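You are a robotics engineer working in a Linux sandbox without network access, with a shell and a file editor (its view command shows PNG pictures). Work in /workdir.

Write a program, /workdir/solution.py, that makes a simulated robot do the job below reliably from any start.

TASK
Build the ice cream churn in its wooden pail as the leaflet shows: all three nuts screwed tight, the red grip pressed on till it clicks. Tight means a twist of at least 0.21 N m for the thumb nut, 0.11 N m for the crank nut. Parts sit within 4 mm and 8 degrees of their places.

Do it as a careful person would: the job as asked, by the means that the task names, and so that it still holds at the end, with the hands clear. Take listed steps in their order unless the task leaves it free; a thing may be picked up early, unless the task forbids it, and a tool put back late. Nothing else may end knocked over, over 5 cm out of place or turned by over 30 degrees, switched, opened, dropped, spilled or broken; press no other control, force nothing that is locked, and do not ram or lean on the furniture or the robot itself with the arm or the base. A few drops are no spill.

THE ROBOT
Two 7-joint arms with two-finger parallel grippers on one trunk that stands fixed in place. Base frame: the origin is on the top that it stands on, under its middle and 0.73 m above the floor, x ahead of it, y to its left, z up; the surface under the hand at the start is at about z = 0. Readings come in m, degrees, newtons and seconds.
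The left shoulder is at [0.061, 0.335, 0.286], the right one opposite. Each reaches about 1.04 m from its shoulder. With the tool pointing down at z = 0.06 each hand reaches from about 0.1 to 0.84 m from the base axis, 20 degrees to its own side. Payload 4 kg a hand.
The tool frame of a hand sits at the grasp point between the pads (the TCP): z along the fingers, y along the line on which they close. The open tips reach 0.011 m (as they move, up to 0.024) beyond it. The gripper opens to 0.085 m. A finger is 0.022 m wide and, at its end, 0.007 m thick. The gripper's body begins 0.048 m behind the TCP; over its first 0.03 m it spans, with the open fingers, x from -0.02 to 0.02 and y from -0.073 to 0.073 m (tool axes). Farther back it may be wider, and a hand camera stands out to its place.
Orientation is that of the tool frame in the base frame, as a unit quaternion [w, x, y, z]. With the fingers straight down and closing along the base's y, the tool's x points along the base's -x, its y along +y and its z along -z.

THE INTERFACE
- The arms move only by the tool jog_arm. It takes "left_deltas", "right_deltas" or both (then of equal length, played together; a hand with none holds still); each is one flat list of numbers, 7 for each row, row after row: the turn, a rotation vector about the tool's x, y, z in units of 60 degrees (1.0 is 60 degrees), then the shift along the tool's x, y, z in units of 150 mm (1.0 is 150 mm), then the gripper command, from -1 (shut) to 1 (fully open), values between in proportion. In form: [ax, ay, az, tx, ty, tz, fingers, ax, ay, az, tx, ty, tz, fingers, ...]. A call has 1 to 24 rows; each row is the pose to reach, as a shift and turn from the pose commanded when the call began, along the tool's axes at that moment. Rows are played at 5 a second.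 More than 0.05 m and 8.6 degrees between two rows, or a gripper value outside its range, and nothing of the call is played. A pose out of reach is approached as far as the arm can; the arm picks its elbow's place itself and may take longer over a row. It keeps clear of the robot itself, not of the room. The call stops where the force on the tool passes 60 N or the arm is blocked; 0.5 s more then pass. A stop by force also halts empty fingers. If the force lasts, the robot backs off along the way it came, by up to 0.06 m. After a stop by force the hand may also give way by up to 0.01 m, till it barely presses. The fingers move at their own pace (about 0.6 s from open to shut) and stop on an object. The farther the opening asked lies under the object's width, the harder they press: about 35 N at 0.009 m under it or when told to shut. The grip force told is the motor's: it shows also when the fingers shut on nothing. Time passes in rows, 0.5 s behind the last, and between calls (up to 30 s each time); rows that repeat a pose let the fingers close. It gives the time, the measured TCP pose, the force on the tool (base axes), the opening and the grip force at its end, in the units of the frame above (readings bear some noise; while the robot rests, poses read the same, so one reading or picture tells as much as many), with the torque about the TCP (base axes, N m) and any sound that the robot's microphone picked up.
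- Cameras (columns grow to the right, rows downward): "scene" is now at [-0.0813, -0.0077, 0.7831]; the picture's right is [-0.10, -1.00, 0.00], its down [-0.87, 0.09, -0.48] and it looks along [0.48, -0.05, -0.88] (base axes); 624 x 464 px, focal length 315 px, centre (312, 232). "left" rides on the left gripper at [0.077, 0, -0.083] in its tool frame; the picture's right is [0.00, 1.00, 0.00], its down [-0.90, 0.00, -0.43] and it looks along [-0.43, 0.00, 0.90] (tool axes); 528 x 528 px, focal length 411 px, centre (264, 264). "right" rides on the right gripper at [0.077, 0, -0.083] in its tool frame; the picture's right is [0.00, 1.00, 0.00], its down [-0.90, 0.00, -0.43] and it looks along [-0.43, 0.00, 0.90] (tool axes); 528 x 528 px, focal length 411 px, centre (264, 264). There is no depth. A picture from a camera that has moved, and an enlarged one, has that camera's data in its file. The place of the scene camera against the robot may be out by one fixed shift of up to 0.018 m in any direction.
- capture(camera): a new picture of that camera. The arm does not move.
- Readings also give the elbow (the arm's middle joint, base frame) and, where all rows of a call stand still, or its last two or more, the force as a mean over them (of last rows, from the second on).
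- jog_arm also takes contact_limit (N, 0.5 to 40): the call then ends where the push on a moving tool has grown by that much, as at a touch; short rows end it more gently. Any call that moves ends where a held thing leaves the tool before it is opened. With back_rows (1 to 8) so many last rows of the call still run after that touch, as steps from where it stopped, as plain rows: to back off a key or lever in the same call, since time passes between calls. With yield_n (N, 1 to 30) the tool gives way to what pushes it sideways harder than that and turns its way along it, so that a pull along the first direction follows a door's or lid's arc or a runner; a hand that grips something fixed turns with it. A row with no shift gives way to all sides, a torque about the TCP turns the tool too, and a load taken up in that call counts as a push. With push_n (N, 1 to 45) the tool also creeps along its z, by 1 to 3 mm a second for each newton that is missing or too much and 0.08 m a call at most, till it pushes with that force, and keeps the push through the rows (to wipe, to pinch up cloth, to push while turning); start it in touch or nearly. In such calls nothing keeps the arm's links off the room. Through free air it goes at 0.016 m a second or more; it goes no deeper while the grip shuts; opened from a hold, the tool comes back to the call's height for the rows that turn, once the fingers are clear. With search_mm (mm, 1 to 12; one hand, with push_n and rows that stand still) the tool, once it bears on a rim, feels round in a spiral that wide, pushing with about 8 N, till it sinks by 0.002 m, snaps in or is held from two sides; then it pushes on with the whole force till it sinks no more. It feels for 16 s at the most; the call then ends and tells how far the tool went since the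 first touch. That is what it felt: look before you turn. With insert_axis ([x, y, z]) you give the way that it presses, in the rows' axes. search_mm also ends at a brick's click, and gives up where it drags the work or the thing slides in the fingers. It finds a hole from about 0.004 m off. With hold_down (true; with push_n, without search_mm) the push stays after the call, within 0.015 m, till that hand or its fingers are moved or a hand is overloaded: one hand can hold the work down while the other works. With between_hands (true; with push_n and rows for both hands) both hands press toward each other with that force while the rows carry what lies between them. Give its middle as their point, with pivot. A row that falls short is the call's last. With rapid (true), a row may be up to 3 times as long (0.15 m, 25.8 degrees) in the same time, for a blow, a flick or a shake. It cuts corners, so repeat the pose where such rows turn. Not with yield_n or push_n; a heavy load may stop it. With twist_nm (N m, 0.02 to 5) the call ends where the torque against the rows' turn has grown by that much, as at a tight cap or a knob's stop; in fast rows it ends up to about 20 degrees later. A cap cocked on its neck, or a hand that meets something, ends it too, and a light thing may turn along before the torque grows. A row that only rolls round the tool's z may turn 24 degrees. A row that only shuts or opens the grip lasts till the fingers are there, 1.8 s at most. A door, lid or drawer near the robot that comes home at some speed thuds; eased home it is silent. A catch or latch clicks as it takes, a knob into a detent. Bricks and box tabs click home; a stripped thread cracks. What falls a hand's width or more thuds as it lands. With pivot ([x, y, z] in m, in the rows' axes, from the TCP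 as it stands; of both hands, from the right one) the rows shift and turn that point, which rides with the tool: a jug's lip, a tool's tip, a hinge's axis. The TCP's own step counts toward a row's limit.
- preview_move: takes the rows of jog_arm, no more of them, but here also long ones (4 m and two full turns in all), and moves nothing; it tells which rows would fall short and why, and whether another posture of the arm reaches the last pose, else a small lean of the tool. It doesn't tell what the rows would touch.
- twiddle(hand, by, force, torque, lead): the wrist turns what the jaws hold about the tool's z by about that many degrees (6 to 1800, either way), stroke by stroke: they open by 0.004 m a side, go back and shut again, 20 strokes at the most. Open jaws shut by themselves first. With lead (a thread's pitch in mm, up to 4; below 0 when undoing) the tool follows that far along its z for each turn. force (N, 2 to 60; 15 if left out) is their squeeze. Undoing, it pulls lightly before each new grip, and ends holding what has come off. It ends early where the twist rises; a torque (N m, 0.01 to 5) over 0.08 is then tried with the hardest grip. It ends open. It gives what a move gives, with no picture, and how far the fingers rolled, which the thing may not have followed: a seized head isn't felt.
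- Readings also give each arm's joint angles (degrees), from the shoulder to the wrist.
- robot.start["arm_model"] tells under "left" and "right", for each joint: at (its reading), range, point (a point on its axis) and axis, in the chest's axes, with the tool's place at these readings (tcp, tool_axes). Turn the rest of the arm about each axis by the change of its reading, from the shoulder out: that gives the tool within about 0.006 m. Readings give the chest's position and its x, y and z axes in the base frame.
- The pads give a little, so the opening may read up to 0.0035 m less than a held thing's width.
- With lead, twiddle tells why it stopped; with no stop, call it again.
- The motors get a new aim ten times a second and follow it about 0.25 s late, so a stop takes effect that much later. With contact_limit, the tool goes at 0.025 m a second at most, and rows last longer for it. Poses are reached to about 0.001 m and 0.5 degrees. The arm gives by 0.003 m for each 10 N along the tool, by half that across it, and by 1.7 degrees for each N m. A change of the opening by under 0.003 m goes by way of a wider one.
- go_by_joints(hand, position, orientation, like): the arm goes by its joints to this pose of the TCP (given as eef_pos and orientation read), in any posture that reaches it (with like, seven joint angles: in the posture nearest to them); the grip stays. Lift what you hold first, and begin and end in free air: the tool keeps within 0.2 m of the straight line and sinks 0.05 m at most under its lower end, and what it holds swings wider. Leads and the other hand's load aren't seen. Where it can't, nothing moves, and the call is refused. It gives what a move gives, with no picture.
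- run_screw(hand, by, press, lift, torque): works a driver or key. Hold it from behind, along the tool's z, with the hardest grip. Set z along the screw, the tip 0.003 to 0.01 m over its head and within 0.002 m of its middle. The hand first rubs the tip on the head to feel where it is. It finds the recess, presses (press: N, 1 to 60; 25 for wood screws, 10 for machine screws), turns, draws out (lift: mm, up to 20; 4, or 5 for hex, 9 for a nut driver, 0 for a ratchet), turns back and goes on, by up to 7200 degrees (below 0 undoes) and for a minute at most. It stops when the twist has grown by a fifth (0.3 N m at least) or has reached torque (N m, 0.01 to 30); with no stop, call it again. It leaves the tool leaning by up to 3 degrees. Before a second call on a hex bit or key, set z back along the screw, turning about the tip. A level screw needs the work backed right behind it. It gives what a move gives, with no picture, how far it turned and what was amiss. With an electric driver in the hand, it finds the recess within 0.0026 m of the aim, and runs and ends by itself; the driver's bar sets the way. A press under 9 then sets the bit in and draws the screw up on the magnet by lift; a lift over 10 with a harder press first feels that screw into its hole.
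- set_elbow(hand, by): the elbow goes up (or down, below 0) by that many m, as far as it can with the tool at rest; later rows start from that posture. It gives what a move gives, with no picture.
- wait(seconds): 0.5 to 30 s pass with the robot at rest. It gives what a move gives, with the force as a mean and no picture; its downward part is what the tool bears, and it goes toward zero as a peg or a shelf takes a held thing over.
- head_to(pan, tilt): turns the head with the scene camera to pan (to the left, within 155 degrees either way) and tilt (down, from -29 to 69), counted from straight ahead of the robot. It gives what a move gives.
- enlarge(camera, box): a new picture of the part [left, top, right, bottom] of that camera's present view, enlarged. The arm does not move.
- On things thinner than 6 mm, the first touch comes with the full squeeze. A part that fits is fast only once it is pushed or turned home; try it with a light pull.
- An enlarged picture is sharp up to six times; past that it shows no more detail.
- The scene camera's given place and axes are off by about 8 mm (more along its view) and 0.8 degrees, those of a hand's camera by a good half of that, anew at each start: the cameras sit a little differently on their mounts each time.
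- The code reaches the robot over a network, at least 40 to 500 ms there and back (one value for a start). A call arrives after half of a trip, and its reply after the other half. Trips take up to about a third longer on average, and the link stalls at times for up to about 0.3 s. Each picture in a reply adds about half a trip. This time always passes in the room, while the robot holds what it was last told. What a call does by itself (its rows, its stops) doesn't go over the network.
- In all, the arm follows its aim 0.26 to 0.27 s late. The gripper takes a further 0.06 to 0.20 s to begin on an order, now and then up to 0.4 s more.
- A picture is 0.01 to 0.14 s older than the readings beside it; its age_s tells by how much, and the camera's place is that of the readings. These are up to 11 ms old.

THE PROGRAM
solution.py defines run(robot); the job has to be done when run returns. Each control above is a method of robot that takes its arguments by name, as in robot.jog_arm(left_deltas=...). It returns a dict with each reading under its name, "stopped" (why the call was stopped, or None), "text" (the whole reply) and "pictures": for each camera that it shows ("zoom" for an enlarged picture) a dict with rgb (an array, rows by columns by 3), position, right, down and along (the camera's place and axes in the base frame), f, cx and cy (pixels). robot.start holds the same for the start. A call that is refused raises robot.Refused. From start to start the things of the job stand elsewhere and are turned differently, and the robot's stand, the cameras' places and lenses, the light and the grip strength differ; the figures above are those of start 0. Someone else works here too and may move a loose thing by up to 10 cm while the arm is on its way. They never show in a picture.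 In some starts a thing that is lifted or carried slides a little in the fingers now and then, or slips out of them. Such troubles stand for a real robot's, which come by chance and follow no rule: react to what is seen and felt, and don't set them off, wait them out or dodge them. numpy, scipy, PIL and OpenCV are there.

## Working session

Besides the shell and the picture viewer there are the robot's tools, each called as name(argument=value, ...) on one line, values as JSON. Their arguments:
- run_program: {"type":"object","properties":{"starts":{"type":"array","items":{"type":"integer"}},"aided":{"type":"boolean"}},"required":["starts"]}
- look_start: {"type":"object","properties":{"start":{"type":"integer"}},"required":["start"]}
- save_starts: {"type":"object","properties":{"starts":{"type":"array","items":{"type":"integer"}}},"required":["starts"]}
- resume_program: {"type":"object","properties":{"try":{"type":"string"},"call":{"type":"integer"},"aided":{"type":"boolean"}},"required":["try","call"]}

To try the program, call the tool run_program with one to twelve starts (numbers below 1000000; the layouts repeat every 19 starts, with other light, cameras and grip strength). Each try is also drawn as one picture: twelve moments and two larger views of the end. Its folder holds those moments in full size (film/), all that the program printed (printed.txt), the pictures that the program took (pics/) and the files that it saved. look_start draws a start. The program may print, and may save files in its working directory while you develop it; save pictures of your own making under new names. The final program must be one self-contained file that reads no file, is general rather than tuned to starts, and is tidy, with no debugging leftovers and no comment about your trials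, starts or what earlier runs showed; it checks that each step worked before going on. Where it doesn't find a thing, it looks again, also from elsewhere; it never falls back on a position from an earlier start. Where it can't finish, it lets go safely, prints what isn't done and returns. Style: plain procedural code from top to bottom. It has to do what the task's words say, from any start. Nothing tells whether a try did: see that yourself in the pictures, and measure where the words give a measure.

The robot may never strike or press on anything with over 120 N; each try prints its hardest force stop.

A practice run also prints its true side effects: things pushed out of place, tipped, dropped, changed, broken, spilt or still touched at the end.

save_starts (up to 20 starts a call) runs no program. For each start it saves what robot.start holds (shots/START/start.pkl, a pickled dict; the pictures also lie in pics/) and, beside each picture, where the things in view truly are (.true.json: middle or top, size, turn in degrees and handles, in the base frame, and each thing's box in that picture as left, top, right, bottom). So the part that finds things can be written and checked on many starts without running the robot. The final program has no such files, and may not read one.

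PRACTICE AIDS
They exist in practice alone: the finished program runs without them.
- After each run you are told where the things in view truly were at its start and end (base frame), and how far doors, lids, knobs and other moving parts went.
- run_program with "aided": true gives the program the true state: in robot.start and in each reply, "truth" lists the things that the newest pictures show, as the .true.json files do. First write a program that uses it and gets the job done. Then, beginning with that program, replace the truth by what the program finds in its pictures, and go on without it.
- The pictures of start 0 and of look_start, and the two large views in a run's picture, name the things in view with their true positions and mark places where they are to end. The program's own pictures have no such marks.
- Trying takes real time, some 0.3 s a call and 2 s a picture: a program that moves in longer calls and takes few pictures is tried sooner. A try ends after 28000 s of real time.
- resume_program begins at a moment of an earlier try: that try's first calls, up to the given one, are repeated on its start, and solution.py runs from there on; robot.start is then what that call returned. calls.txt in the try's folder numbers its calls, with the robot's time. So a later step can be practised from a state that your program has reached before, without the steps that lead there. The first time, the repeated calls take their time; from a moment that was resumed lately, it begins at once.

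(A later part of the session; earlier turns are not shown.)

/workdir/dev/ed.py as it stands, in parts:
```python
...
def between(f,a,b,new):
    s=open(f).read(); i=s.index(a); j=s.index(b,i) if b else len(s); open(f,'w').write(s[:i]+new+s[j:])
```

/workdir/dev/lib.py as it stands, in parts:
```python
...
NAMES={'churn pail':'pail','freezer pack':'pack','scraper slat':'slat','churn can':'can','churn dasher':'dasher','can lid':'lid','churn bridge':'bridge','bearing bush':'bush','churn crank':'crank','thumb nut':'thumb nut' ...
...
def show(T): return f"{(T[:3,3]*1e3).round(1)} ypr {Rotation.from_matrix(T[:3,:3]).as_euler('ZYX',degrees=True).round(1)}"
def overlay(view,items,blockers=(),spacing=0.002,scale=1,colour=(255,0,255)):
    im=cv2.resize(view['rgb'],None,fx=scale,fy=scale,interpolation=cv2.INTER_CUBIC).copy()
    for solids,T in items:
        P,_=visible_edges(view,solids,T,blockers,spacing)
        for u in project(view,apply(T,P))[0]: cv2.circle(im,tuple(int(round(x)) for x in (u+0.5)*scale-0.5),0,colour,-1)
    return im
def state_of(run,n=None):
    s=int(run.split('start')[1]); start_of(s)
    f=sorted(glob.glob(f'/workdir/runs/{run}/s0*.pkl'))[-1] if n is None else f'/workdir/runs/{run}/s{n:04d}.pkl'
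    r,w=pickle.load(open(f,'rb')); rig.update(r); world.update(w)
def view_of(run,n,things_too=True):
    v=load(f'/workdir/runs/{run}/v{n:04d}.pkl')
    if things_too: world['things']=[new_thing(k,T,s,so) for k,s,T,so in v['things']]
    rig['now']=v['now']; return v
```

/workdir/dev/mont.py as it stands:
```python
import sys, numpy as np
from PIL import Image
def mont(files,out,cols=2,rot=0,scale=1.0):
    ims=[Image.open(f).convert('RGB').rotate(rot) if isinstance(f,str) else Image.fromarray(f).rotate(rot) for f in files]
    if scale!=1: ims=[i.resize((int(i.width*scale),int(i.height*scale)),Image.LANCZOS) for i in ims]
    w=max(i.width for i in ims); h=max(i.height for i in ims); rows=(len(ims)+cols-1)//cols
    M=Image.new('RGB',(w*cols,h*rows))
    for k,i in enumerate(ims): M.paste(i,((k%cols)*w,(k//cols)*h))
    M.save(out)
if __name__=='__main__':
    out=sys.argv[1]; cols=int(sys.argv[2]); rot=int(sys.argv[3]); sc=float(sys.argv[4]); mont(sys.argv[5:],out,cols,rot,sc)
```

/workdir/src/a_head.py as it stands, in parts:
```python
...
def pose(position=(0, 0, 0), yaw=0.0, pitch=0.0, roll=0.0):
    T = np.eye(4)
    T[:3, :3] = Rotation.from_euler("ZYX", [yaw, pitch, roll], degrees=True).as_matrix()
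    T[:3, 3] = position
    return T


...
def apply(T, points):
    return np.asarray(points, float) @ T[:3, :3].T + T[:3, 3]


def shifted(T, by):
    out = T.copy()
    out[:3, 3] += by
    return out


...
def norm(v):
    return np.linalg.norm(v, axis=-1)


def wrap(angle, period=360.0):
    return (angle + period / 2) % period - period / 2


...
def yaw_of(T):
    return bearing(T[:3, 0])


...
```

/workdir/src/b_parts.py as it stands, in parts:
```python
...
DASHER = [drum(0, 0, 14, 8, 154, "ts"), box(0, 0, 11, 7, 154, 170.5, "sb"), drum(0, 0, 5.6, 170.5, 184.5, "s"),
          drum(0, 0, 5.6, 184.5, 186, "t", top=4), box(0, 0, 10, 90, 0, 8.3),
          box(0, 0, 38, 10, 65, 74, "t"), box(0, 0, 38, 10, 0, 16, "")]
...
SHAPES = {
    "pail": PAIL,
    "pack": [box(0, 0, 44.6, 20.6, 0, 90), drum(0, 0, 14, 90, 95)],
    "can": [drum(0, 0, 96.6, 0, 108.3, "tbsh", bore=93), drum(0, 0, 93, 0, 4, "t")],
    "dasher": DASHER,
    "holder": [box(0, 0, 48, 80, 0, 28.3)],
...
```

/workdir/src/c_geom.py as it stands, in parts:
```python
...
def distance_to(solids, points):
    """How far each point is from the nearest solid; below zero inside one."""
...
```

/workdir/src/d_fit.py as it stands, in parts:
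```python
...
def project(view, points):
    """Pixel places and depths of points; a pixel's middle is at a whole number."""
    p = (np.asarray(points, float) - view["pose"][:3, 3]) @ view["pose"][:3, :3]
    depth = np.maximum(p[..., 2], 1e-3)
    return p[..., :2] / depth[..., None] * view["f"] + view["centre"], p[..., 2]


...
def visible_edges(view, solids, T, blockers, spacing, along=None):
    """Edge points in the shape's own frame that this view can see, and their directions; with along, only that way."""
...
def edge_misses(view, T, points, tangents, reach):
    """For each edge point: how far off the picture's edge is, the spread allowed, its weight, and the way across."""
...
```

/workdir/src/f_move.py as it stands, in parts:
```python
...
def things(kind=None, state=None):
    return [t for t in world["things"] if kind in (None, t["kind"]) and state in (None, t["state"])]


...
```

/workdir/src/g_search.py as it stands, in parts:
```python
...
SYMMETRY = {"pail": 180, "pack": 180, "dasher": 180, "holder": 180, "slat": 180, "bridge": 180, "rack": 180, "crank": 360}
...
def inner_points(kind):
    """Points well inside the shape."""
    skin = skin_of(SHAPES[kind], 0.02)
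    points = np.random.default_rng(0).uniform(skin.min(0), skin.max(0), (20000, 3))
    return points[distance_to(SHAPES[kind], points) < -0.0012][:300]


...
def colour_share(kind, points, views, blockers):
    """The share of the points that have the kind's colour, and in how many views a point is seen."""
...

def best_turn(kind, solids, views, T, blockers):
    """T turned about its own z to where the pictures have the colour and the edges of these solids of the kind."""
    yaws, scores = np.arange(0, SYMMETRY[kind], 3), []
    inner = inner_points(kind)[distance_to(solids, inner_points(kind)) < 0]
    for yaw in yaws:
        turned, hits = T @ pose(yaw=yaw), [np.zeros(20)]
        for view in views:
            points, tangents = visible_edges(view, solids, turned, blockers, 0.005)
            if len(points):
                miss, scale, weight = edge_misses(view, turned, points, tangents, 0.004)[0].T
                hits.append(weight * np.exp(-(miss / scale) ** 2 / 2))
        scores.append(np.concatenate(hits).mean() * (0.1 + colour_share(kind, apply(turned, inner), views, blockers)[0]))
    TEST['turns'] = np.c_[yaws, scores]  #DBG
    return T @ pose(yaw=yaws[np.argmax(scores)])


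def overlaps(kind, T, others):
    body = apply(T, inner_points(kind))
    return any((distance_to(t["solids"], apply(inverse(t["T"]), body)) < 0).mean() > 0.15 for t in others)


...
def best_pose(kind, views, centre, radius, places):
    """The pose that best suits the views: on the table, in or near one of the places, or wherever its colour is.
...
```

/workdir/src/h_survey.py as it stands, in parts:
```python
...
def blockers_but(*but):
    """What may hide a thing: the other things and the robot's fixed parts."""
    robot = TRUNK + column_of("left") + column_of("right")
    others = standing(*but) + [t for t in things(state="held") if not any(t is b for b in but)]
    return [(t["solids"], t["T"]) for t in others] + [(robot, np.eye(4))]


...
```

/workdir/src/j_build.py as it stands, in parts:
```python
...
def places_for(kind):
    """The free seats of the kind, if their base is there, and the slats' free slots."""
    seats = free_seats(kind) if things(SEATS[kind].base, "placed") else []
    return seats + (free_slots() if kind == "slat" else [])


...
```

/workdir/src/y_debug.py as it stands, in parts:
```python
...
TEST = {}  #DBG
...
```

```bash
cd /workdir; cat src/y_debug.py src/z_run.py; cat dev/xr.py dev/lib.py dev/ed.py dev/build.py dev/ov.py; cat dev/lg dev/tl
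```

```text
import pickle, time, warnings; warnings.simplefilter("ignore")  #DBG
TEST = {}  #DBG
np.set_printoptions(precision=4, suppress=True, linewidth=200)  #DBG
def say(*a):  #DBG
    with open('log.txt', 'a') as f: print(f"[{rig.get('n', 0)} {rig['now']['time']:.0f}s]", *a, file=f)  #DBG
def show(T): return f"{(T[:3,3]*1e3).round(1)} ypr {Rotation.from_matrix(T[:3,:3]).as_euler('ZYX',degrees=True).round(1)}"  #DBG
def trace(name, arguments, reply):  #DBG
    rig['n'] = rig.get('n', 0) + 1  #DBG
    extra = [l for l in reply['text'].split('\n') if not l.startswith(('left_', 'right_', 'chest', 'head pan', 'time:', 'taken', 'left joints', 'right joints', 'stops so far', 'truth')) and 'cx and cy' not in l]  #DBG
    if extra or reply['stopped']: say('   <', name, {k: v for k, v in arguments.items() if 'deltas' not in k and k not in ('like', 'orientation', 'position')}, ' | '.join(extra)[:400])  #DBG
    if 'truth' in reply: TEST['truth'] = reply['truth']  #DBG
def keep_view(view):  #DBG
    view['n'] = rig['n']  #DBG
    with open(f"v{rig['n']:04d}.pkl", 'wb') as f: pickle.dump(dict(view, cache={}, rgb=cv2.imencode('.jpg', view['rgb'], [1, 97])[1] if TEST.get('jpg', 1) else view['rgb'], now={k: v for k, v in rig['now'].items() if k != 'pictures'}, truth=TEST.get('truth'), things=[(t['kind'], t['state'], t['T'], t['solids'] if t['kind'] not in SHAPES else None) for t in world['things']]), f)  #DBG
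def keep_state(tag=''):  #DBG
    light = lambda v: dict(v, open=None, cache={}, rgb=cv2.imencode('.jpg', v['rgb'], [1, 97])[1])  #DBG
    with open(f"s{rig['n']:04d}.pkl", 'wb') as f: pickle.dump(({k: v for k, v in rig.items() if k not in ('robot', 'shapes', 'lens')}, dict(world, views=[light(v) for v in world['views']] if tag == 'survey' else [])), f)  #DBG
    say('STATE', tag)  #DBG


# ---------------------------------------------------------------- the job


def next_step():
    """The first step of the leaflet that is not done yet, and what it is done to; None at the end."""
    for kind in list(PARTS)[1:]:
        if things(kind, "loose"):
            return seat, kind
        for nut in things(kind) if kind in NUTS else ():
            if not nut.get("done"):
                return screw, nut
        if kind == "crank nut" and not things("crank")[0].get("done"):
            return align_crank,
    return None if world["clicked"] else (press_grip,)


def seat(kind):
    if kind == "slat":
        offer_slot()
    if kind == "crank":
        look_at_drive()
    seat_next(kind)


def free_hands():
    """Puts back what a hand still holds, and notes where a part that has slipped out was last seen."""
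    for hand in HANDS:
        part = rig["held"][hand]
        if part and holds(hand):
            put_down(hand, *part["origin"])
        elif part:
            world["last seen"] = apply(tool(hand) @ part["in_hand"], part["middle"])
            forget(part)
            rig["held"][hand] = None
            rise(hand, 0.3 - tool(hand)[2, 3])


def build():
    """Works through the steps. After a trouble it frees the hands and takes stock before it goes on."""
    in_order, best, setbacks = not missing_parts(), 0, 0
    while setbacks < 12:
        try:
            if not in_order:
                free_hands()
                take_stock(world.pop("last seen", things("pail")[0]["T"][:3, 3]) * (1, 1, 0))
                in_order = True
            step = next_step()
            if step is None:
                return
            keep_state(step[0].__name__)  #DBG
            step[0](*step[1:])
        except Trouble as trouble:
            say("TROUBLE", trouble)  #DBG
            keep_state("trouble")  #DBG
            in_order, last_trouble = False, trouble
            if str(trouble).startswith("not found"): raise  #DBG
        progress = len(things(state="placed")) + sum(bool(t.get("done")) for t in things())
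        best, setbacks = max(best, progress), 0 if progress > best else setbacks + 1
    raise Trouble("no progress")


def run(robot):
    connect(robot)
    try:
        survey()
        build()
        rise("right", 0.1)
    except Trouble as trouble:
        print("Not finished:", trouble)
    say("END")  #DBG
def resume(robot,run,n):
    now=robot.start
    class R: start=pickle.load(open(f"/workdir/shots/{int(run.split('start')[1])%19}/start.pkl",'rb'))
    connect(R); r,w=pickle.load(open(f'/workdir/runs/{run}/s{n:04d}.pkl','rb')); rig.update(r); world.update(w); world.setdefault('clicked',False); rig['robot']=robot
    if 'lens' not in r:
        v=pickle.load(open(sorted(__import__('glob').glob(f'/workdir/runs/{run}/v*.pkl'))[0],'rb')) if 0 else None
    for h in HANDS:
        import glob,json
        for f in sorted(glob.glob(f'/workdir/runs/{run}/v*.pkl')):
            v=pickle.load(open(f,'rb'))
            if v['camera']==h: rig['lens'][h]['f']=v['f']/v['zoom']; break
    if 'left_eef_pos' in now: rig['now']=now
    if not world['views']:
        import glob
        for f in sorted(glob.glob(f"/workdir/runs/*_start{run.split('start')[1]}/s0*.pkl")):
            w=pickle.load(open(f,'rb'))[1]
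            if w['views']: world['views']=w['views']; break
    for v in world['views']:
        if v['rgb'].ndim<3: v['rgb']=cv2.imdecode(v['rgb'],1)
def st(msg,h='right'):
    T=tool(h); say(msg,'p',(T[:3,3]*1e3).round(1),'tilt',round(180-tilt_of(T),1),'gap',round(gap_of(h)*1e3,1),'F',rig['now'].get(h+'_mean force',reading(h,'wrist_force')),'M',reading(h,'moment'),'q',reading(h,'joint angles').round())
import pickle,sys,glob,json,time,os
import numpy as np
for f in sorted(glob.glob('/workdir/src/*.py')): exec(compile(open(f).read(),f,'exec'))
sys.path.insert(0,'/workdir/dev')
from mont import mont
def say(*a): print(*a)
def load(f):
    v=pickle.load(open(f,'rb'))
    if v['rgb'].ndim<3: v['rgb']=cv2.imdecode(v['rgb'],1)
    return v
def views_of(d): return [load(f) for f in sorted(glob.glob(f'/workdir/runs/{d}/v*.pkl'))]
NAMES={'churn pail':'pail','freezer pack':'pack','scraper slat':'slat','churn can':'can','churn dasher':'dasher','can lid':'lid','churn bridge':'bridge','bearing bush':'bush','churn crank':'crank','thumb nut':'thumb nut','crank nut':'crank nut','crank grip':'grip'}
def truth_of(s):
    out={}
    for d in glob.glob('/workdir/shots/*'):
        if int(d.split('/')[-1])%19!=s%19: continue
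        for f in glob.glob(d+'/pics/*.true.json'):
            for t in json.load(open(f))['things']:
                if t['name'] in NAMES:
                    k=NAMES[t['name']]; T=pose((*t['centre'][:2],t['foot_top_z'][0]),t['yaw'])
                    if k=='crank': T=T@pose((-0.0297,0,0))
                    out[(k,tuple(t['centre']))]=(k,T)
    return list(out.values())
def start_of(s):
    class R: start=pickle.load(open(f'/workdir/shots/{s%19}/start.pkl','rb')); Refused=RuntimeError
    connect(R); return R
def show(T): return f"{(T[:3,3]*1e3).round(1)} ypr {Rotation.from_matrix(T[:3,:3]).as_euler('ZYX',degrees=True).round(1)}"
def overlay(view,items,blockers=(),spacing=0.002,scale=1,colour=(255,0,255)):
    im=cv2.resize(view['rgb'],None,fx=scale,fy=scale,interpolation=cv2.INTER_CUBIC).copy()
    for solids,T in items:
        P,_=visible_edges(view,solids,T,blockers,spacing)
        for u in project(view,apply(T,P))[0]: cv2.circle(im,tuple(int(round(x)) for x in (u+0.5)*scale-0.5),0,colour,-1)
    return im
def state_of(run,n=None):
    s=int(run.split('start')[1]); start_of(s)
    f=sorted(glob.glob(f'/workdir/runs/{run}/s0*.pkl'))[-1] if n is None else f'/workdir/runs/{run}/s{n:04d}.pkl'
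    r,w=pickle.load(open(f,'rb')); rig.update(r); world.update(w)
def view_of(run,n,things_too=True):
    v=load(f'/workdir/runs/{run}/v{n:04d}.pkl')
    if things_too: world['things']=[new_thing(k,T,s,so) for k,s,T,so in v['things']]
    rig['now']=v['now']; return v
def sub(f,a,b,n=1):
    s=open(f).read(); assert s.count(a)>=1,(f,a); open(f,'w').write(s.replace(a,b) if n==0 else s.replace(a,b,n))
def between(f,a,b,new):
    s=open(f).read(); i=s.index(a); j=s.index(b,i) if b else len(s); open(f,'w').write(s[:i]+new+s[j:])
"""build.py [extra.py] : debug build (extra replaces z_run); build.py final : stripped build"""
import sys,glob
arg=sys.argv[1] if len(sys.argv)>1 else None
fs=sorted(glob.glob('/workdir/src/*.py'))
txt=''.join(open(f).read() for f in fs)
if arg=='final':
    txt='\n'.join(l for l in txt.split('\n') if not l.rstrip().endswith('#DBG')).rstrip()+'\n'
elif arg: txt+='\n\n'+open(arg).read()
open('/workdir/solution.py','w').write(txt)
compile(txt,'solution.py','exec'); print(len(txt.split('\n')),'lines')
"ov.py run cols scale n[:kind,kind] ... -> view/a.png with the believed things overlaid"
exec(open('/workdir/dev/lib.py').read())
run=sys.argv[1]; ims=[]
for a in sys.argv[4:]:
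    n,_,kinds=a.partition(':'); r=run
    if '/' in n: r,n=n.split('/')
    v=load(f'/workdir/runs/{r}/v{int(n):04d}.pkl'); th=[(k,s,T,so or SHAPES[k]) for k,s,T,so in v['things']]
    im=v['rgb'].copy()
    for k,s,T,so in th:
        if k in kinds.replace('_',' ').split(','):
            P,_=visible_edges(v,so,T,[(o,U) for _,_,U,o in th if U is not T],0.002)
            for u in project(v,apply(T,P))[0]: cv2.circle(im,tuple(int(round(x)) for x in u),1,(255,0,255),-1)
    if v['camera']!='scene': im=im[::-1,::-1].copy()
    cv2.putText(im,n,(4,24),0,0.8,(255,255,0),2); ims.append(im)
mont(ims,'/workdir/view/a.png',int(sys.argv[2]),0,float(sys.argv[3]))
#!/bin/sh
# lg run [from-pattern] : compact log
sed 's/ypr//; s/np.float64//g; s/; the commanded pose now lies.*//; s/the force on the tool changed by as much as was asked/TOUCH/; s/ (right hand)//; s/{.gap.*//' /workdir/runs/$1/log.txt | tr -s ' ' | awk -v p="${2:-.}" '$0~p{f=1} f' | cut -c1-${3:-170}
#!/bin/sh
# tl run [width] : troubles and recovery only
dev/lg $1 . 400 | awk '/PLAN/{p=$1" "$2" "$3" "$4" "$5" "$6; if ($0 !~ /to \[[^]]*\] \[[^]]*\]/ ) {}; if (t) {print p; t=0}; last=p} /TROUBLE/{print "   after", last; print; t=1} /hint|close |FOUND|SLID| turn /{print}' | sed 's/the right arm was stopped on its way//; s/the left arm was stopped on its way//' | uniq | cut -c1-${2:-125}
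```

```bash
cd /workdir; rm -f view/a.png; python3 dev/ov.py 034_start20 3 0.8 426:dasher 428:dasher 430:dasher; dev/lg 034_start20 "PLAN slat" 150 | grep -n -E "dasher|turn|PLAN|TROUBLE" | head -50
```

```text
1:[176 459s] PLAN slat right 4.4 at [354.3 246. 8. ] [157.6 0. 0. ] grasp [ 2.5 0. 104.2] ypr [ 0. -0. 0.] to [358.4 -77.7 20. ] ypr [-135.5 0. 0. ] 
14:[188 487s] refit dasher v 188 [ 0.34 -0.49] 0.2 sup 0.71 seen 0.44
21:[196 504s] refit dasher v 196 [0.57 1.11] 0.2 sup 0.88 seen 0.86
24:[205 524s] refit dasher v 205 [-0.13 -1.02] -1.4 sup 0.92 seen 0.87
25:[205 524s] PLAN slat right 4.6 at [369.2 282.9 8. ] [159.4 0. 0. ] grasp [ 2.5 0. 104.2] ypr [ 0. -0. 0.] to [359.5 -81.3 20. ] ypr [-141.6 0. 0. ] 
37:[217 557s] refit dasher v 217 [ 0.08 -0.28] 0.1 sup 0.94 seen 0.47
43:[221 567s] PLAN lid right 2.3 at [ 308.6 -383.5 0. ] [0. 0. 0.] grasp [ 5.9 -1.6 42.3] ypr [165. -15. 0.] to [ 334.8 -100.9 112. ] ypr [53.6 0. 0. ] 
56:[234 594s] refit dasher v 234 [1.14 1.41] 0.2 sup 0.93 seen 0.39
62:[238 603s] PLAN bridge right 3.5 at [ 334.4 -259. 0. ] [3.5 0. 0. ] grasp [75.9 -0. 26.4] ypr [180. -15. 0.] to [ 335.1 -100.5 150. ] ypr [89.6 0. 0. 
78:[254 639s] PLAN thumb nut right 1.1 at [165.3 16.3 0. ] [-0. 0. 0.] grasp [ 0. 0. 28.6] ypr [-135. 0. 0.] to [ 334.6 -201.5 172.3] ypr [-15.4 0. 0. ] 
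96:[271 671s] PLAN thumb nut right 1.3 at [467.8 297.4 0. ] [-0. 0. 0.] grasp [-3.1 -5.3 27.8] ypr [-120. 15. 0.] to [336.5 0.6 172.3] ypr [-15.5 0. 0. ]
116:[294 725s] stroke 0 0.1 p [ 333.9 -201.1 197.3] [ 334.9 -202.2 196.4] turned 200 False F [-1. -3.1 0.5] Mz 0.04 q [ 21. -95.]
117:[298 740s] stroke 0 0.1 p [ 334.4 -201.8 196.7] [ 334.8 -201.4 196. ] turned 200 False F [-0.1 0.2 0.4] Mz 0.02 q [ 15. -96.]
118:[302 755s] stroke 0 0.1 p [ 334.1 -201.5 196.9] [ 334.9 -202. 196.3] turned 200 False F [-0.8 0.3 -0.5] Mz 0.03 q [ 11. -97.]
119:[306 771s] stroke 0 0.1 p [ 334.2 -201.8 196.5] [ 334.9 -202.1 195.9] turned 200 False F [0.7 0.2 0.1] Mz -0.03 q [ 7. -98.]
120:[310 786s] stroke 0 0.1 p [ 334.1 -201.7 196.6] [ 334.8 -201.6 195.9] turned 200 False F [ 0. 1.6 -0.3] Mz 0.0 q [ 5. -98.]
121:[314 802s] stroke 0 0.1 p [ 334.2 -201.6 196.9] [ 335.1 -201.7 196.3] turned 200 False F [ 0. -0.3 -0.7] Mz -0.01 q [ 3. -98.]
122:[318 817s] stroke 0 0.1 p [ 334.5 -201.9 197. ] [ 335.1 -201.3 196.2] turned 200 False F [ 1.2 -0.8 -1. ] Mz 0.01 q [ 2. -99.]
123:[322 832s] stroke 0 0.1 p [ 334.2 -201.6 197.2] [ 334.9 -201.5 196.5] turned 200 False F [0.5 0.5 0.1] Mz -0.01 q [ 1. -99.]
124:[326 847s] stroke 0 0.1 p [ 334.4 -201.6 196.7] [ 335.3 -201.8 196. ] turned 200 False F [0.6 0.4 0.2] Mz 0.02 q [ 1. -99.]
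125:[330 862s] stroke 0 0.1 p [ 334.4 -201.9 196.7] [ 335. -201.7 195.9] turned 200 False F [ 0.5 0.1 -0.2] Mz 0.0 q [ 0. -99.]
127:[334 877s] stroke 0 0.1 p [ 334.5 -201.7 196.4] [ 334.8 -201.6 195.9] turned 166 True F [-0.1 -0.4 0.1] Mz -0.08 q [ -4. -66.]
129:[338 888s] stroke 0 0.27 p [ 334.8 -202.2 196.6] [ 334.6 -202. 196.6] turned 14 True F [-0.3 0.4 0.3] Mz -0.21 q [-23. 81.]
137:[351 912s] stroke 0 0.1 p [336.2 0.1 197.1] [337.3 0.6 196.4] turned 200 False F [0.4 0. 1.4] Mz 0.01 q [ 42. -80.]
138:[355 928s] stroke 0 0.1 p [336.4 0.1 197.1] [337. 0.8 196.5] turned 200 False F [ 0.3 -0.2 0.2] Mz -0.02 q [ 32. -85.]
139:[359 943s] stroke 0 0.1 p [336.3 0.1 197. ] [336.9 1. 196.2] turned 200 False F [ 0.5 -0.2 -0.1] Mz 0.03 q [ 24. -88.]
140:[363 958s] stroke 0 0.1 p [336. 0.3 196.7] [337. 0.7 196. ] turned 200 False F [-0.1 -0.8 -0.2] Mz -0.01 q [ 19. -91.]
141:[367 973s] stroke 0 0.1 p [336.3 -0.1 197.4] [336.9 0.4 196.7] turned 200 False F [0.2 0.2 0.2] Mz 0.02 q [ 15. -93.]
142:[371 988s] stroke 0 0.1 p [336.7 -0.1 197.5] [336.8 0.9 196.7] turned 200 False F [0.3 0.2 0.2] Mz 0.04 q [ 13. -94.]
143:[375 1004s] stroke 0 0.1 p [336.1 -0.1 196.4] [336.8 0.5 195.7] turned 200 False F [-0.8 0.1 -0.4] Mz 0.02 q [ 11. -95.]
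144:[379 1019s] stroke 0 0.1 p [337. -0.5 196.6] [336.3 1.1 196. ] turned 200 False F [1.2 3. 0.2] Mz -0.01 q [ 9. -96.]
145:[383 1034s] stroke 0 0.1 p [335.9 0.2 196.8] [337.2 0.2 196.2] turned 200 False F [ 0.5 -0.7 0.4] Mz -0.02 q [ 8. -96.]
146:[387 1050s] stroke 0 0.1 p [336.6 -0.2 196.5] [336.8 1.1 195.9] turned 200 False F [-0.3 0.4 -0.1] Mz -0.07 q [ 8. -96.]
148:[391 1064s] stroke 0 0.1 p [336.5 0.3 196.7] [336.5 1. 196.3] turned 164 True F [-0.2 -0.5 1.2] Mz -0.07 q [ -1. -65.]
150:[395 1075s] stroke 0 0.27 p [336.1 0. 197.2] [336.1 0.2 197.2] turned 16 True F [-0.6 0.3 -0.2] Mz -0.19 q [-37. 66.]
152:[399 1081s] stroke 0 0.27 p [336.5 -0.2 197.3] [336.6 -0.7 197. ] turned 20 True F [0.8 0.3 0.9] Mz -0.22 q [-36. 64.]
154:[403 1087s] stroke 0 0.27 p [336.6 -0.3 197.3] [336.8 -0.4 197.1] turned 2 True F [0. 0. 0.2] Mz -0.17 q [-41. 80.]
159:[409 1093s] PLAN bush right 1.2 at [411.4 91.1 0. ] [0. 0. 0.] grasp [ 0. 0. 37.3] ypr [-135. 0. 0.] to [335.3 -99.6 152.5] ypr [-6.5 0. 0. ] 
176:[430 1149s] turn dasher v 426 -66
177:[430 1149s] refit dasher v 426 [-0.05 0.22] 0.8 sup 0.87 seen 0.14
178:[430 1149s] PLAN crank right 5.8 at [ 166.2 -332.2 0. ] [-47. 0. 0.] grasp [49.1 -0. 26.4] ypr [180. -45. 0.] to [335.2 -99.7 171.5] ypr [-26.6 0. 0. 
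193:[447 1186s] TROUBLE the crank is not where it was
201:[466 1236s] turn dasher v 462 54
202:[466 1236s] refit dasher v 462 [-0.75 0.09] 0.7 sup 0.46 seen 0.14
203:[466 1236s] PLAN crank right 13.2 at [ 377.7 -136.5 204.1] [ 110.4 72.1 -111.7] grasp [-25. 0. 22.4] ypr [180. 60. 0.] to [ 294.9 -352.6 0. ] ypr [120
208:[469 1248s] TROUBLE the crank is not where it was
228:[524 1383s] turn dasher v 520 24
229:[524 1383s] refit dasher v 520 [-0.3 -0.56] -0.4 sup 0.47 seen 0.13
230:[524 1383s] PLAN crank right 13.5 at [ 363.8 -115.2 181.9] [-87.2 69.2 32.3] grasp [-23.3 0. 31.3] ypr [ 0. -45. 0.] to [ 269.9 -352.6 0. ] ypr [180. 
235:[527 1402s] TROUBLE the crank is not where it was
```

View /workdir/view/a.png

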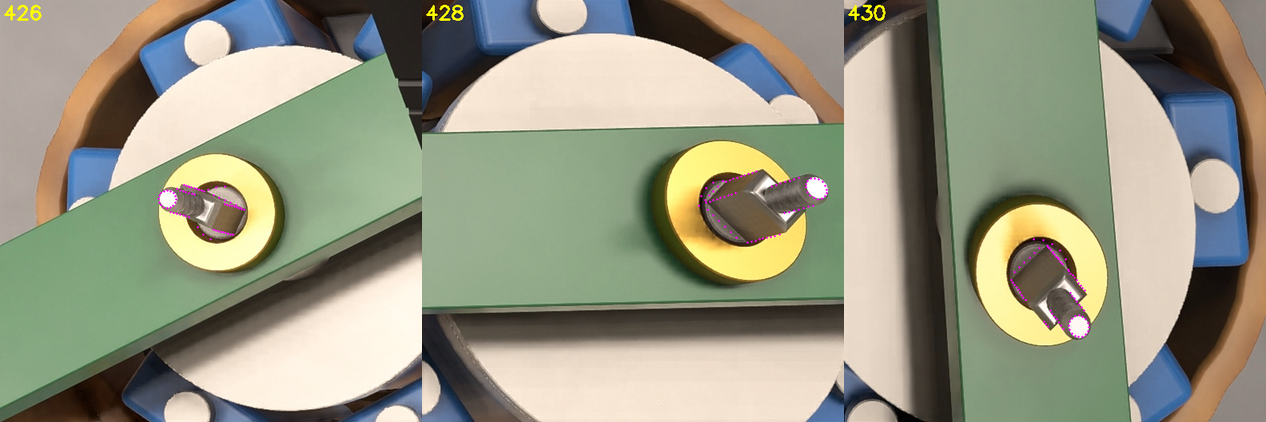

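```bash
cd /workdir; cat > dev/t27.py <<'E'
exec(open('/workdir/dev/lib.py').read())
run='034_start20'; state_of(run,sorted(int(f[-8:-4]) for f in glob.glob(f'/workdir/runs/{run}/s0*.pkl'))[1])
vs=[view_of(run,n) for n in (426,428,430)]
d=things('dasher')[0]; print(show(d['T']), [ (t['name'],t['yaw'],t['centre']) for t in vs[0]['truth']['things'] if 'dash' in t['name']] if isinstance(vs[0]['truth'],dict) else [(t['name'],t['yaw'],t['centre']) for t in vs[0]['truth'] if 'dash' in t['name']])
ims=[]
for v in vs:
    u=project(v,apply(d['T'],[(0,0,0.168)]))[0][0].astype(int)
    im=overlay(v,[(d['solids'],d['T'])],blockers_but(d),0.001,3)
    ims.append(im[max(0,3*u[1]-240):3*u[1]+240,max(0,3*u[0]-240):3*u[0]+240][::-1,::-1].copy())
mont([cv2.resize(i,(480,480)) for i in ims],'/workdir/view/a.png',3,0,1)
E
rm -f view/a.png; python3 dev/t27.py
```

```text
[ 335.3 -100.    16. ] ypr [-141.3    0.     0. ] [('churn dasher', 38.0, [0.336, -0.1, 0.109])]
```

View /workdir/view/a.png

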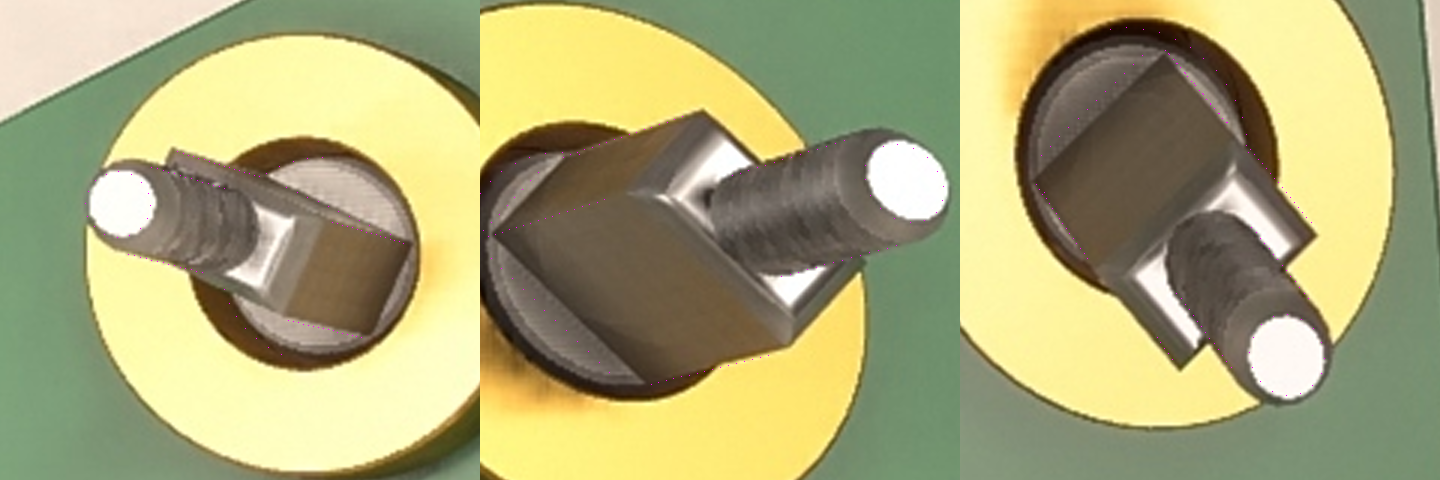

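```bash
cd /workdir; cat > /tmp/e.py <<'E'
exec(open('/workdir/dev/ed.py').read())
between('src/g_search.py','def best_turn','def overlaps','''def best_turn(kind, solids, views, T, blockers, reach=0.004):
    """T turned about its own z to where the pictures have the edges and the colour of these solids of the kind."""
    yaws, scores = np.arange(0, SYMMETRY[kind], 3), []
    inner = inner_points(kind)[distance_to(solids, inner_points(kind)) < 0]
    for yaw in yaws:
        turned, hits = T @ pose(yaw=yaw), [np.zeros(20)]
        for view in views:
            points, tangents = visible_edges(view, solids, turned, blockers, reach)
            if len(points):
                miss, scale, weight = edge_misses(view, turned, points, tangents, reach)[0].T
                hits.append(weight * np.exp(-(miss / scale) ** 2 / 2))
        colour = 1 if kind == "dasher" else colour_share(kind, apply(turned, inner), views, blockers)[0]
        scores.append(np.concatenate(hits).mean() * (0.1 + colour))
    TEST['turns'] = np.c_[yaws, scores]  #DBG
    return T @ pose(yaw=yaws[np.argmax(scores)])


''')
E
python3 /tmp/e.py; cat > dev/t27.py <<'E'
exec(open('/workdir/dev/lib.py').read())
import re
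for run in sorted(os.path.basename(r) for r in glob.glob('/workdir/runs/03[0-4]*')):
    L=open(f'/workdir/runs/{run}/log.txt').read() if os.path.exists(f'/workdir/runs/{run}/log.txt') else ''
    for m in re.finditer(r'\[(\d+) \d+s\]   turn dasher v (\d+) (\S+)',L):
        ns=[n for n in range(int(m[2]),int(m[1])+1) if os.path.exists(f'/workdir/runs/{run}/v{n:04d}.pkl')]
        state_of(run,sorted(int(f[-8:-4]) for f in glob.glob(f'/workdir/runs/{run}/s0*.pkl'))[1])
        vs=[view_of(run,n) for n in ns]; d=things('dasher')[0]
        tr=vs[0]['truth']; tr=(tr['things'] if isinstance(tr,dict) else tr) or []
        print(run,ns,m[3],'prior',round(yaw_of(d['T'])),'truth',[t['yaw'] for t in tr if 'dash' in t['name']])
        sol=DASHER[1:2]
        for off in (0,0.0005):
          for reach in (0.0015,0.001,0.0007):
            T=shifted(d['T'],(off,0,0))
            best_turn('dasher',sol,vs,T,blockers_but(d)+[([s for s in DASHER if s not in sol],T)],reach)
            S=TEST['turns']; k=S[:,1].argmax(); far=np.abs(wrap(S[:,0]-S[k,0],180))>15
            print('  ',off,reach,wrap(S[k,0],180),S[k,1].round(2),S[far,1].max().round(2))
E
time python3 dev/t27.py
```

```text
030_start31 [333] 0 prior -153 truth [27.0]
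   0 0.0015 -60.0 0.57 0.57
   0 0.001 -60.0 0.58 0.56
   0 0.0007 -60.0 0.59 0.54
   0.0005 0.0015 -60.0 0.54 0.53
   0.0005 0.001 -60.0 0.53 0.51
   0.0005 0.0007 -66.0 0.52 0.52
032_start31 [391] 3 prior -155 truth [25.0]
   0 0.0015 66.0 0.58 0.57
   0 0.001 -63.0 0.62 0.58
   0 0.0007 -63.0 0.63 0.57
   0.0005 0.0015 -63.0 0.57 0.56
   0.0005 0.001 -60.0 0.61 0.57
   0.0005 0.0007 -60.0 0.64 0.58
033_start55 [434] -57 prior -128 truth [-128.0]
   0 0.0015 3.0 0.65 0.55
   0 0.001 3.0 0.68 0.54
   0 0.0007 3.0 0.7 0.52
   0.0005 0.0015 3.0 0.53 0.52
   0.0005 0.001 6.0 0.54 0.49
   0.0005 0.0007 6.0 0.55 0.43
034_start20 [426, 428, 430] -66 prior -141 truth [38.0]
   0 0.0015 3.0 0.72 0.59
   0 0.001 0.0 0.72 0.57
   0 0.0007 0.0 0.67 0.55
   0.0005 0.0015 9.0 0.63 0.6
   0.0005 0.001 6.0 0.61 0.53
   0.0005 0.0007 6.0 0.56 0.46
034_start20 [462, 464, 466] 54 prior 153 truth [39.0]
   0 0.0015 66.0 0.3 0.24
   0 0.001 66.0 0.28 0.24
   0 0.0007 66.0 0.23 0.21
   0.0005 0.0015 66.0 0.28 0.23
   0.0005 0.001 66.0 0.26 0.23
   0.0005 0.0007 66.0 0.23 0.22
034_start20 [520, 522, 524] 24 prior -153 truth [39.0]
   0 0.0015 18.0 0.46 0.38
   0 0.001 18.0 0.4 0.38
   0 0.0007 0.0 0.32 0.31
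   0.0005 0.0015 3.0 0.41 0.39
   0.0005 0.001 0.0 0.38 0.37
   0.0005 0.0007 -69.0 0.36 0.33
034_start20 [542, 544, 546] -78 prior -129 truth [39.0]
   0 0.0015 -84.0 0.4 0.37
   0 0.001 -75.0 0.35 0.35
   0 0.0007 -90.0 0.35 0.32
   0.0005 0.0015 -78.0 0.41 0.36
   0.0005 0.001 -72.0 0.37 0.35
   0.0005 0.0007 81.0 0.34 0.33
034_start20 [574, 576, 578] 78 prior 153 truth [39.0]
   0 0.0015 81.0 0.29 0.27
   0 0.001 78.0 0.25 0.24
   0 0.0007 -18.0 0.21 0.2
   0.0005 0.0015 84.0 0.33 0.27
   0.0005 0.001 75.0 0.29 0.23
   0.0005 0.0007 75.0 0.25 0.19
034_start20 [611, 613, 615] 51 prior -129 truth [39.0]
   0 0.0015 18.0 0.38 0.36
   0 0.001 21.0 0.34 0.32
   0 0.0007 48.0 0.28 0.28
   0.0005 0.0015 21.0 0.36 0.36
   0.0005 0.001 -15.0 0.34 0.32
   0.0005 0.0007 -15.0 0.31 0.27
034_start20 [634, 636, 638] -78 prior -78 truth [39.0]
   0 0.0015 54.0 0.36 0.34
   0 0.001 42.0 0.33 0.31
   0 0.0007 42.0 0.3 0.28
   0.0005 0.0015 54.0 0.35 0.34
   0.0005 0.001 42.0 0.33 0.32
   0.0005 0.0007 42.0 0.31 0.29
034_start20 [671, 673, 675] 15 prior -155 truth [39.0]
   0 0.0015 15.0 0.43 0.39
   0 0.001 15.0 0.38 0.38
   0 0.0007 78.0 0.33 0.3
   0.0005 0.0015 18.0 0.43 0.38
   0.0005 0.001 15.0 0.38 0.35
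   0.0005 0.0007 15.0 0.32 0.3
034_start20 [697, 699, 701] -12 prior -141 truth [39.0]
   0 0.0015 78.0 0.34 0.31
   0 0.001 75.0 0.3 0.27
   0 0.0007 75.0 0.26 0.22
   0.0005 0.0015 78.0 0.33 0.29
   0.0005 0.001 78.0 0.29 0.26
   0.0005 0.0007 78.0 0.25 0.23
034_start20 [734, 736, 738] -78 prior -153 truth [39.0]
   0 0.0015 12.0 0.5 0.45
   0 0.001 15.0 0.44 0.41
   0 0.0007 15.0 0.37 0.34
   0.0005 0.0015 12.0 0.54 0.46
   0.0005 0.001 12.0 0.49 0.41
   0.0005 0.0007 9.0 0.41 0.34
034_start20 [765, 767, 769] 90 prior 129 truth [40.0]
   0 0.0015 -87.0 0.7 0.59
   0 0.001 -90.0 0.65 0.55
   0 0.0007 -87.0 0.58 0.5
   0.0005 0.0015 -90.0 0.77 0.61
   0.0005 0.001 -90.0 0.73 0.55
   0.0005 0.0007 -90.0 0.63 0.48
034_start20 [787, 789, 791] -57 prior -140 truth [40.0]
   0 0.0015 0.0 0.68 0.52
   0 0.001 0.0 0.7 0.61
   0 0.0007 0.0 0.68 0.62
   0.0005 0.0015 3.0 0.56 0.56
   0.0005 0.001 -45.0 0.56 0.53
   0.0005 0.0007 -45.0 0.49 0.48
real	1m3.010s
user	1m1.714s
sys	0m0.178s
```

```bash
cd /workdir; dev/lg 034_start56 "FOUND slat" 170 | head -40; dev/lg 034_start52 "PLAN bush" 170 | head -24;  dev/lg 034_start42 . 170 | grep -B16 -m2 TROUBLE | cut -c1-150 | tail -36
```

```text
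[208 481s] FOUND slat loose [ 493. -439.6 2.1] [152. 0. 90.]
[208 481s] STATE seat
[208 481s] PLAN slat right 5.1 at [ 493. -439.6 2.1] [152. 0. 90.] grasp [ 0. 25.2 12. ] ypr [90. 90. 0.] to [ 398.2 -299.7 2.1] ypr [90. 0. 90.] 
 [0., 1., 0., 0.],
 [0., 0., 1., 0.],
 [0., 0., 0., 1.]])} 
[211 495s] refit slat v 211 [-0.17 -0.28] -0.1 sup 1.0 seen 1.0
[212 501s] lower 80 ends [-0.6 0.1 -0.1] F [-0.7 -1. -0.6] False
[213 501s] refit slat v 213 [ 0.12 -0.21] -0.3 sup 1.0 seen 1.0
[214 502s] closed gap 6.8 force 0.1 [-0.1 -0.1 1.9] [ 0.2 0.1 -0.1]
[214 502s] TROUBLE the slat is not properly between the fingers
[214 502s] STATE trouble
[222 514s] refit pail v 218 [ 0.06 -0.22] -0.1 sup 0.95 seen 0.4
[222 514s] refit holder v 218 [-0.51 0.22] 0.7 sup 0.92 seen 1.0
[222 514s] refit thumb nut v 218 [ 0.31 -0.2 ] 0.0 sup 0.99 seen 1.0
[222 514s] hint slat 0.99 [ 535.5 -358.5 2.1] [-29.1 0. 90. ]
[228 534s] close slat v 224 1.0 [ 536.3 -358.1 2.1] [-29.4 0. 90. ]
[228 534s] FOUND slat loose [ 536.3 -358.1 2.1] [-29.4 0. 90. ]
[228 534s] STATE seat
[228 534s] PLAN slat right 5.1 at [ 536.3 -358.1 2.1] [-29.4 0. 90. ] grasp [ 0. 25.2 80. ] ypr [-90. -90. 0.] to [ 490.3 -349.7 2.1] ypr [-90. 0. 90.] 
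 [0., 1., 0., 0.],
 [0., 0., 1., 0.],
 [0., 0., 0., 1.]])} 
[231 547s] refit slat v 231 [-0.24 -0.42] -0.0 sup 1.0 seen 1.0
[232 552s] lower 80 ends [-0.4 0.9 -0.7] F [-0.9 0.3 0.4] False
[233 552s] refit slat v 233 [ 0.49 -0.33] -0.2 sup 1.0 seen 1.0
[234 554s] closed gap 6.9 force 0.1 [-1. 0.2 2.2] [ 0.3 0. -0. ]
[234 554s] TROUBLE the slat is not properly between the fingers
[234 554s] STATE trouble
[242 565s] refit pail v 238 [-0.13 0.37] -0.5 sup 0.96 seen 0.42
[242 565s] refit bridge v 238 [ 0.15 -0.34] -0.1 sup 0.91 seen 1.0
[242 565s] refit holder v 238 [-0.08 0.07] 0.1 sup 0.97 seen 1.0
[242 565s] refit thumb nut v 238 [-0.14 -0.04] 0.0 sup 0.98 seen 1.0
[242 565s] hint slat 1.0 [ 534.6 -358. 2.1] [-29.2 0. 90. ]
[248 583s] close slat v 244 0.98 [ 535.2 -357.9 2.1] [-29.7 0. 90. ]
[248 583s] FOUND slat loose [ 535.2 -357.9 2.1] [-29.7 0. 90. ]
[248 583s] STATE seat
[248 583s] PLAN slat right 5.1 at [ 535.2 -357.9 2.1] [-29.7 0. 90. ] grasp [ 0. 25.2 80. ] ypr [-90. -90. 0.] to [ 490.3 -299.7 2.1] ypr [-90. 0. 90.] 
 [0., 1., 0., 0.],
 [0., 0., 1., 0.],
[418 1030s] PLAN bush right 2.8 at [336.3 384.3 0. ] [0. 0. 0.] grasp [-1.6 -5.9 36.5] ypr [-105. 15. 0.] to [330.6 1.2 152.5] ypr [-24. 0. 0.] 
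 [0., 1., 0., 0.],
 [0., 0., 1., 0.],
 [0., 0., 0., 1.]])} 
[421 1037s] refit bush v 421 [-0.58 0.74] 0.0 sup 0.99 seen 1.0
[422 1042s] lower 96 ends [ 0.3 0. -0.3] F [-0.4 -0.2 -0.2] False
[423 1042s] refit bush v 423 [-0.18 -0.08] 0.0 sup 1.0 seen 1.0
[424 1044s] closed gap 29.6 force 21.1 [-0.2 -0.3 -0. ] [-0.2 0.1 0.1]
[426 1049s] < go_by_joints {'hand': 'right'} heard: thud | stopped: the held thing left the tool; the commanded pose is now the measured one
[426 1049s] leg right [ 51. 9. -0. 109. -0. 48. 0.] [53. 17. 0. 98. -1. 50. 2.]
[426 1049s] TROUBLE the right arm was stopped on its way: stopped: the held thing left the tool; the commanded pose is now the measured one
[426 1049s] STATE trouble
[434 1060s] refit pail v 430 [ 0.41 -0.63] 0.0 sup 0.96 seen 0.43
[434 1060s] refit holder v 430 [0.04 0.19] 1.6 sup 0.96 seen 0.8
[434 1060s] hint bush 0.89 [406.7 287.8 17.7] [135.9 1.9 176.2]
[441 1084s] close bush v 437 0.93 [408.7 287.6 20.3] [ 20. 2.2 -179.3]
[441 1084s] FOUND bush loose [408.7 287.6 20.3] [ 20. 2.2 -179.3]
[441 1084s] STATE seat
[441 1084s] TROUBLE the bush cannot be reached
[441 1084s] STATE trouble
[449 1104s] refit pail v 445 [-0.51 0.36] 0.0 sup 0.94 seen 0.33
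[449 1104s] refit bush v 445 [-0.72 -0.25] 0.0 sup 0.89 seen 1.0
[449 1104s] STATE seat
[449 1104s] TROUBLE the bush cannot be reached
[46 145s] lower 97 ends [ 0.2 -0. 0.1] F [-0.7 0.1 -0.9] False
[46 145s] short 0.1
[49 149s] seated v 49 [0.7 0.3 0.3] [0.9 0.2 0.3] 0.98
[49 149s] refit pack v 49 [-0.39 0.99] 1.6 sup 0.94 seen 0.95
[49 149s] STATE seat
[49 149s] PLAN pack right 3.5 at [ 361.1 -128.7 0. ] [3.9 0. 0. ] grasp [ 6.2 -0. 96.3] ypr [180. -15. 0.] to [ 198.2 -118.9 12. ] ypr [8.1 0. 0. ] 
 [0., 1., 0., 0.],
 [0., 0., 1., 0.],
 [0., 0., 0., 1.]])} 
[52 157s] refit pack v 52 [0.02 0.42] 0.1 sup 0.84 seen 0.98
[52 157s] refit bridge v 52 [-0.18 0.13] -0.0 sup 0.99 seen 1.0
[52 157s] refit pack v 52 [-0.06 0.32] 2.8 sup 0.82 seen 1.0
[53 165s] lower 170 ends [-0.5 0.6 0.1] F [0.2 0. 0.1] False
[54 165s] refit pack v 54 [-0.33 0.35] 1.2 sup 0.97 seen 0.72
[55 167s] closed gap 21.9 force 37.9 [0.3 0. 0.9] [-1.2 -0.1 -0.3]
[56 169s] < jog_arm {} stopped in row 7: the held thing left the tool; the commanded pose is now the measured one
[56 169s] TROUBLE the pack is not properly between the fingers
--
[85 239s] PLAN pack right 7.3 at [ 424.7 -140.1 0. ] [123.4 0. 0. ] grasp [ -0. -10.9 91.9] ypr [ 90. -30. 0.] to [129.3 -30.4 12. ] ypr [67.7 0. 0. ]
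 [0., 1., 0., 0.],
 [0., 0., 1., 0.],
 [0., 0., 0., 1.]])} 
[88 247s] refit pack v 88 [-0.83 -0.18] 1.1 sup 0.88 seen 1.0
[88 247s] refit bridge v 88 [-0.2 0.35] -0.1 sup 0.99 seen 0.95
[89 253s] lower 110 ends [-0.7 0.5 0.6] F [ 0.8 -0.7 -0.6] False
[90 253s] refit pack v 90 [-0.01 0.42] -1.4 sup 0.97 seen 1.0
[91 254s] closed gap 46.2 force 38.3 [0.8 0.5 0.9] [ 1.2 -0.1 0.9]
[96 264s] in hand v 96 [ 0. -0. -0.6] [0. 0. 0.] 0.72
[96 264s] refit pail v 96 [ 0.15 -0.12] 0.0 sup 0.96 seen 0.26
[98 266s] in hand v 98 [ 0. -0. -0.4] [ 0. -1.6 -0. ] 0.71
[98 266s] SLID
[99 271s] lower 88 ends [-0.4 0.3 1. ] F [ 0.4 0.1 -1.4] False
[99 271s] short 1.0
[102 275s] seated v 102 [ 0.5 0. -1.8] [ 0.8 0.3 -0. ] 0.53
[102 275s] TROUBLE the pack is not where it was
```

```bash
cd /workdir; cat > dev/t28.py <<'E'
exec(open('/workdir/dev/lib.py').read())
def close(run,ns,kind,centre,hint=None):
    state_of(run,max(k for k in (int(f[-8:-4]) for f in glob.glob(f'/workdir/runs/{run}/s0*.pkl')) if k<=ns[0]))
    vs=[view_of(run,n) for n in ns]
    tr=vs[0]['truth']; tr=(tr['things'] if isinstance(tr,dict) else tr) or []
    print([(t['centre'],t['size'],t.get('tilt'),t['foot_top_z']) for t in tr if NAMES.get(t['name'])==kind and norm(np.array(t['centre'][:2])-centre[:2])<0.06])
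    TEST['props']=[]; t=time.time()
    s,T=best_pose(kind,vs,np.array(centre),0.04,places_for(kind)); print(round(s,2),show(T),round(time.time()-t))
    for p in sorted(TEST['props'],key=lambda p:-p[0])[:8]: print('  ',*p)
    return vs,T
if __name__=='__main__':
    a,A=close('034_start52',(437,439,441),'bush',(0.408,0.287,0.01)); ims=[overlay(v,[(SHAPES['bush'],A)],blockers_but(),0.001) for v in a]
    a,A=close('034_start42',(111,113,115),'pack',(0.129,-0.03,0.06)); ims+=[overlay(v,[(SHAPES['pack'],A)],blockers_but(),0.001) for v in a]
    mont([i[::-1,::-1].copy() for i in ims],'/workdir/view/a.png',3,0,0.8)
E
rm -f view/a.png; python3 dev/t28.py
```

```text
[([0.407, 0.288, 0.01], [0.03, 0.03, 0.019], 180, [0.0, 0.019])]
0.93 [407.3 286.9  19. ] ypr [ 70.   0. 180.] 3
   0.93 fit_level [407.3 286.9  19. ] ypr [ 70.   0. 180.] 0.93 0.86 2.0
   0.92 fit_freely [407.8 287.5  19.8] ypr [ -4.   -1.8 178.4] 0.96 0.89 2.0
   0.91 fit_freely [408.4 287.   19.6] ypr [  30.9    2.  -178.1] 0.95 0.87 2.01
   0.91 fit_freely [406.9 287.   19.5] ypr [127.9   0.9 177.7] 0.95 0.85 2.01
   0.9 fit_freely [408.1 286.8  19.7] ypr [ 116.9   -1.8 -179. ] 0.94 0.92 2.0
   0.87 fit_freely [408.  286.8 -12. ] ypr [-158.6    0.9    0.5] 0.91 0.88 2.0
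   0.86 fit_freely [408.6 286.4 -11.9] ypr [-163.3    2.8    4.3] 0.9 0.86 2.01
   0.86 fit_freely [408.4 286.5 -11.9] ypr [172.8   3.5   2.4] 0.9 0.86 2.04
[([0.129, -0.029, 0.073], [0.046, 0.022, 0.095], 5, [0.024, 0.121])]
0.58 [127.9 -28.4 124.6] ypr [-115.7    2.7  174.3] 2
   0.8 fit_freely [126.7 -26.5 114.7] ypr [  67.9    3.7 -170.9] 0.84 0.76 2.1
   0.75 fit_freely [126.7 -26.6 114.7] ypr [  67.9    3.7 -170.4] 0.79 0.77 2.02
   0.75 fit_freely [112.4 -26.4  30.6] ypr [67.8  3.2  8.4] 0.79 0.77 2.17
   0.75 fit_freely [126.7 -26.6 114.8] ypr [  68.     3.9 -171.3] 0.79 0.76 2.14
   0.73 fit_freely [126.9 -26.4 115.5] ypr [-110.9   -7.4  165.7] 0.77 0.75 1.64
   0.71 fit_freely [ 97.8 -39.9  29.6] ypr [-109.2  -14.1  -14.7] 0.78 0.71 1.5
   0.69 fit_freely [107.9 -15.3  28.9] ypr [-113.     2.3  -14.1] 0.74 0.73 1.57
   0.66 fit_freely [129.7 -30.9 130.1] ypr [-124.1    3.4  168.1] 0.7 0.76 2.25
```

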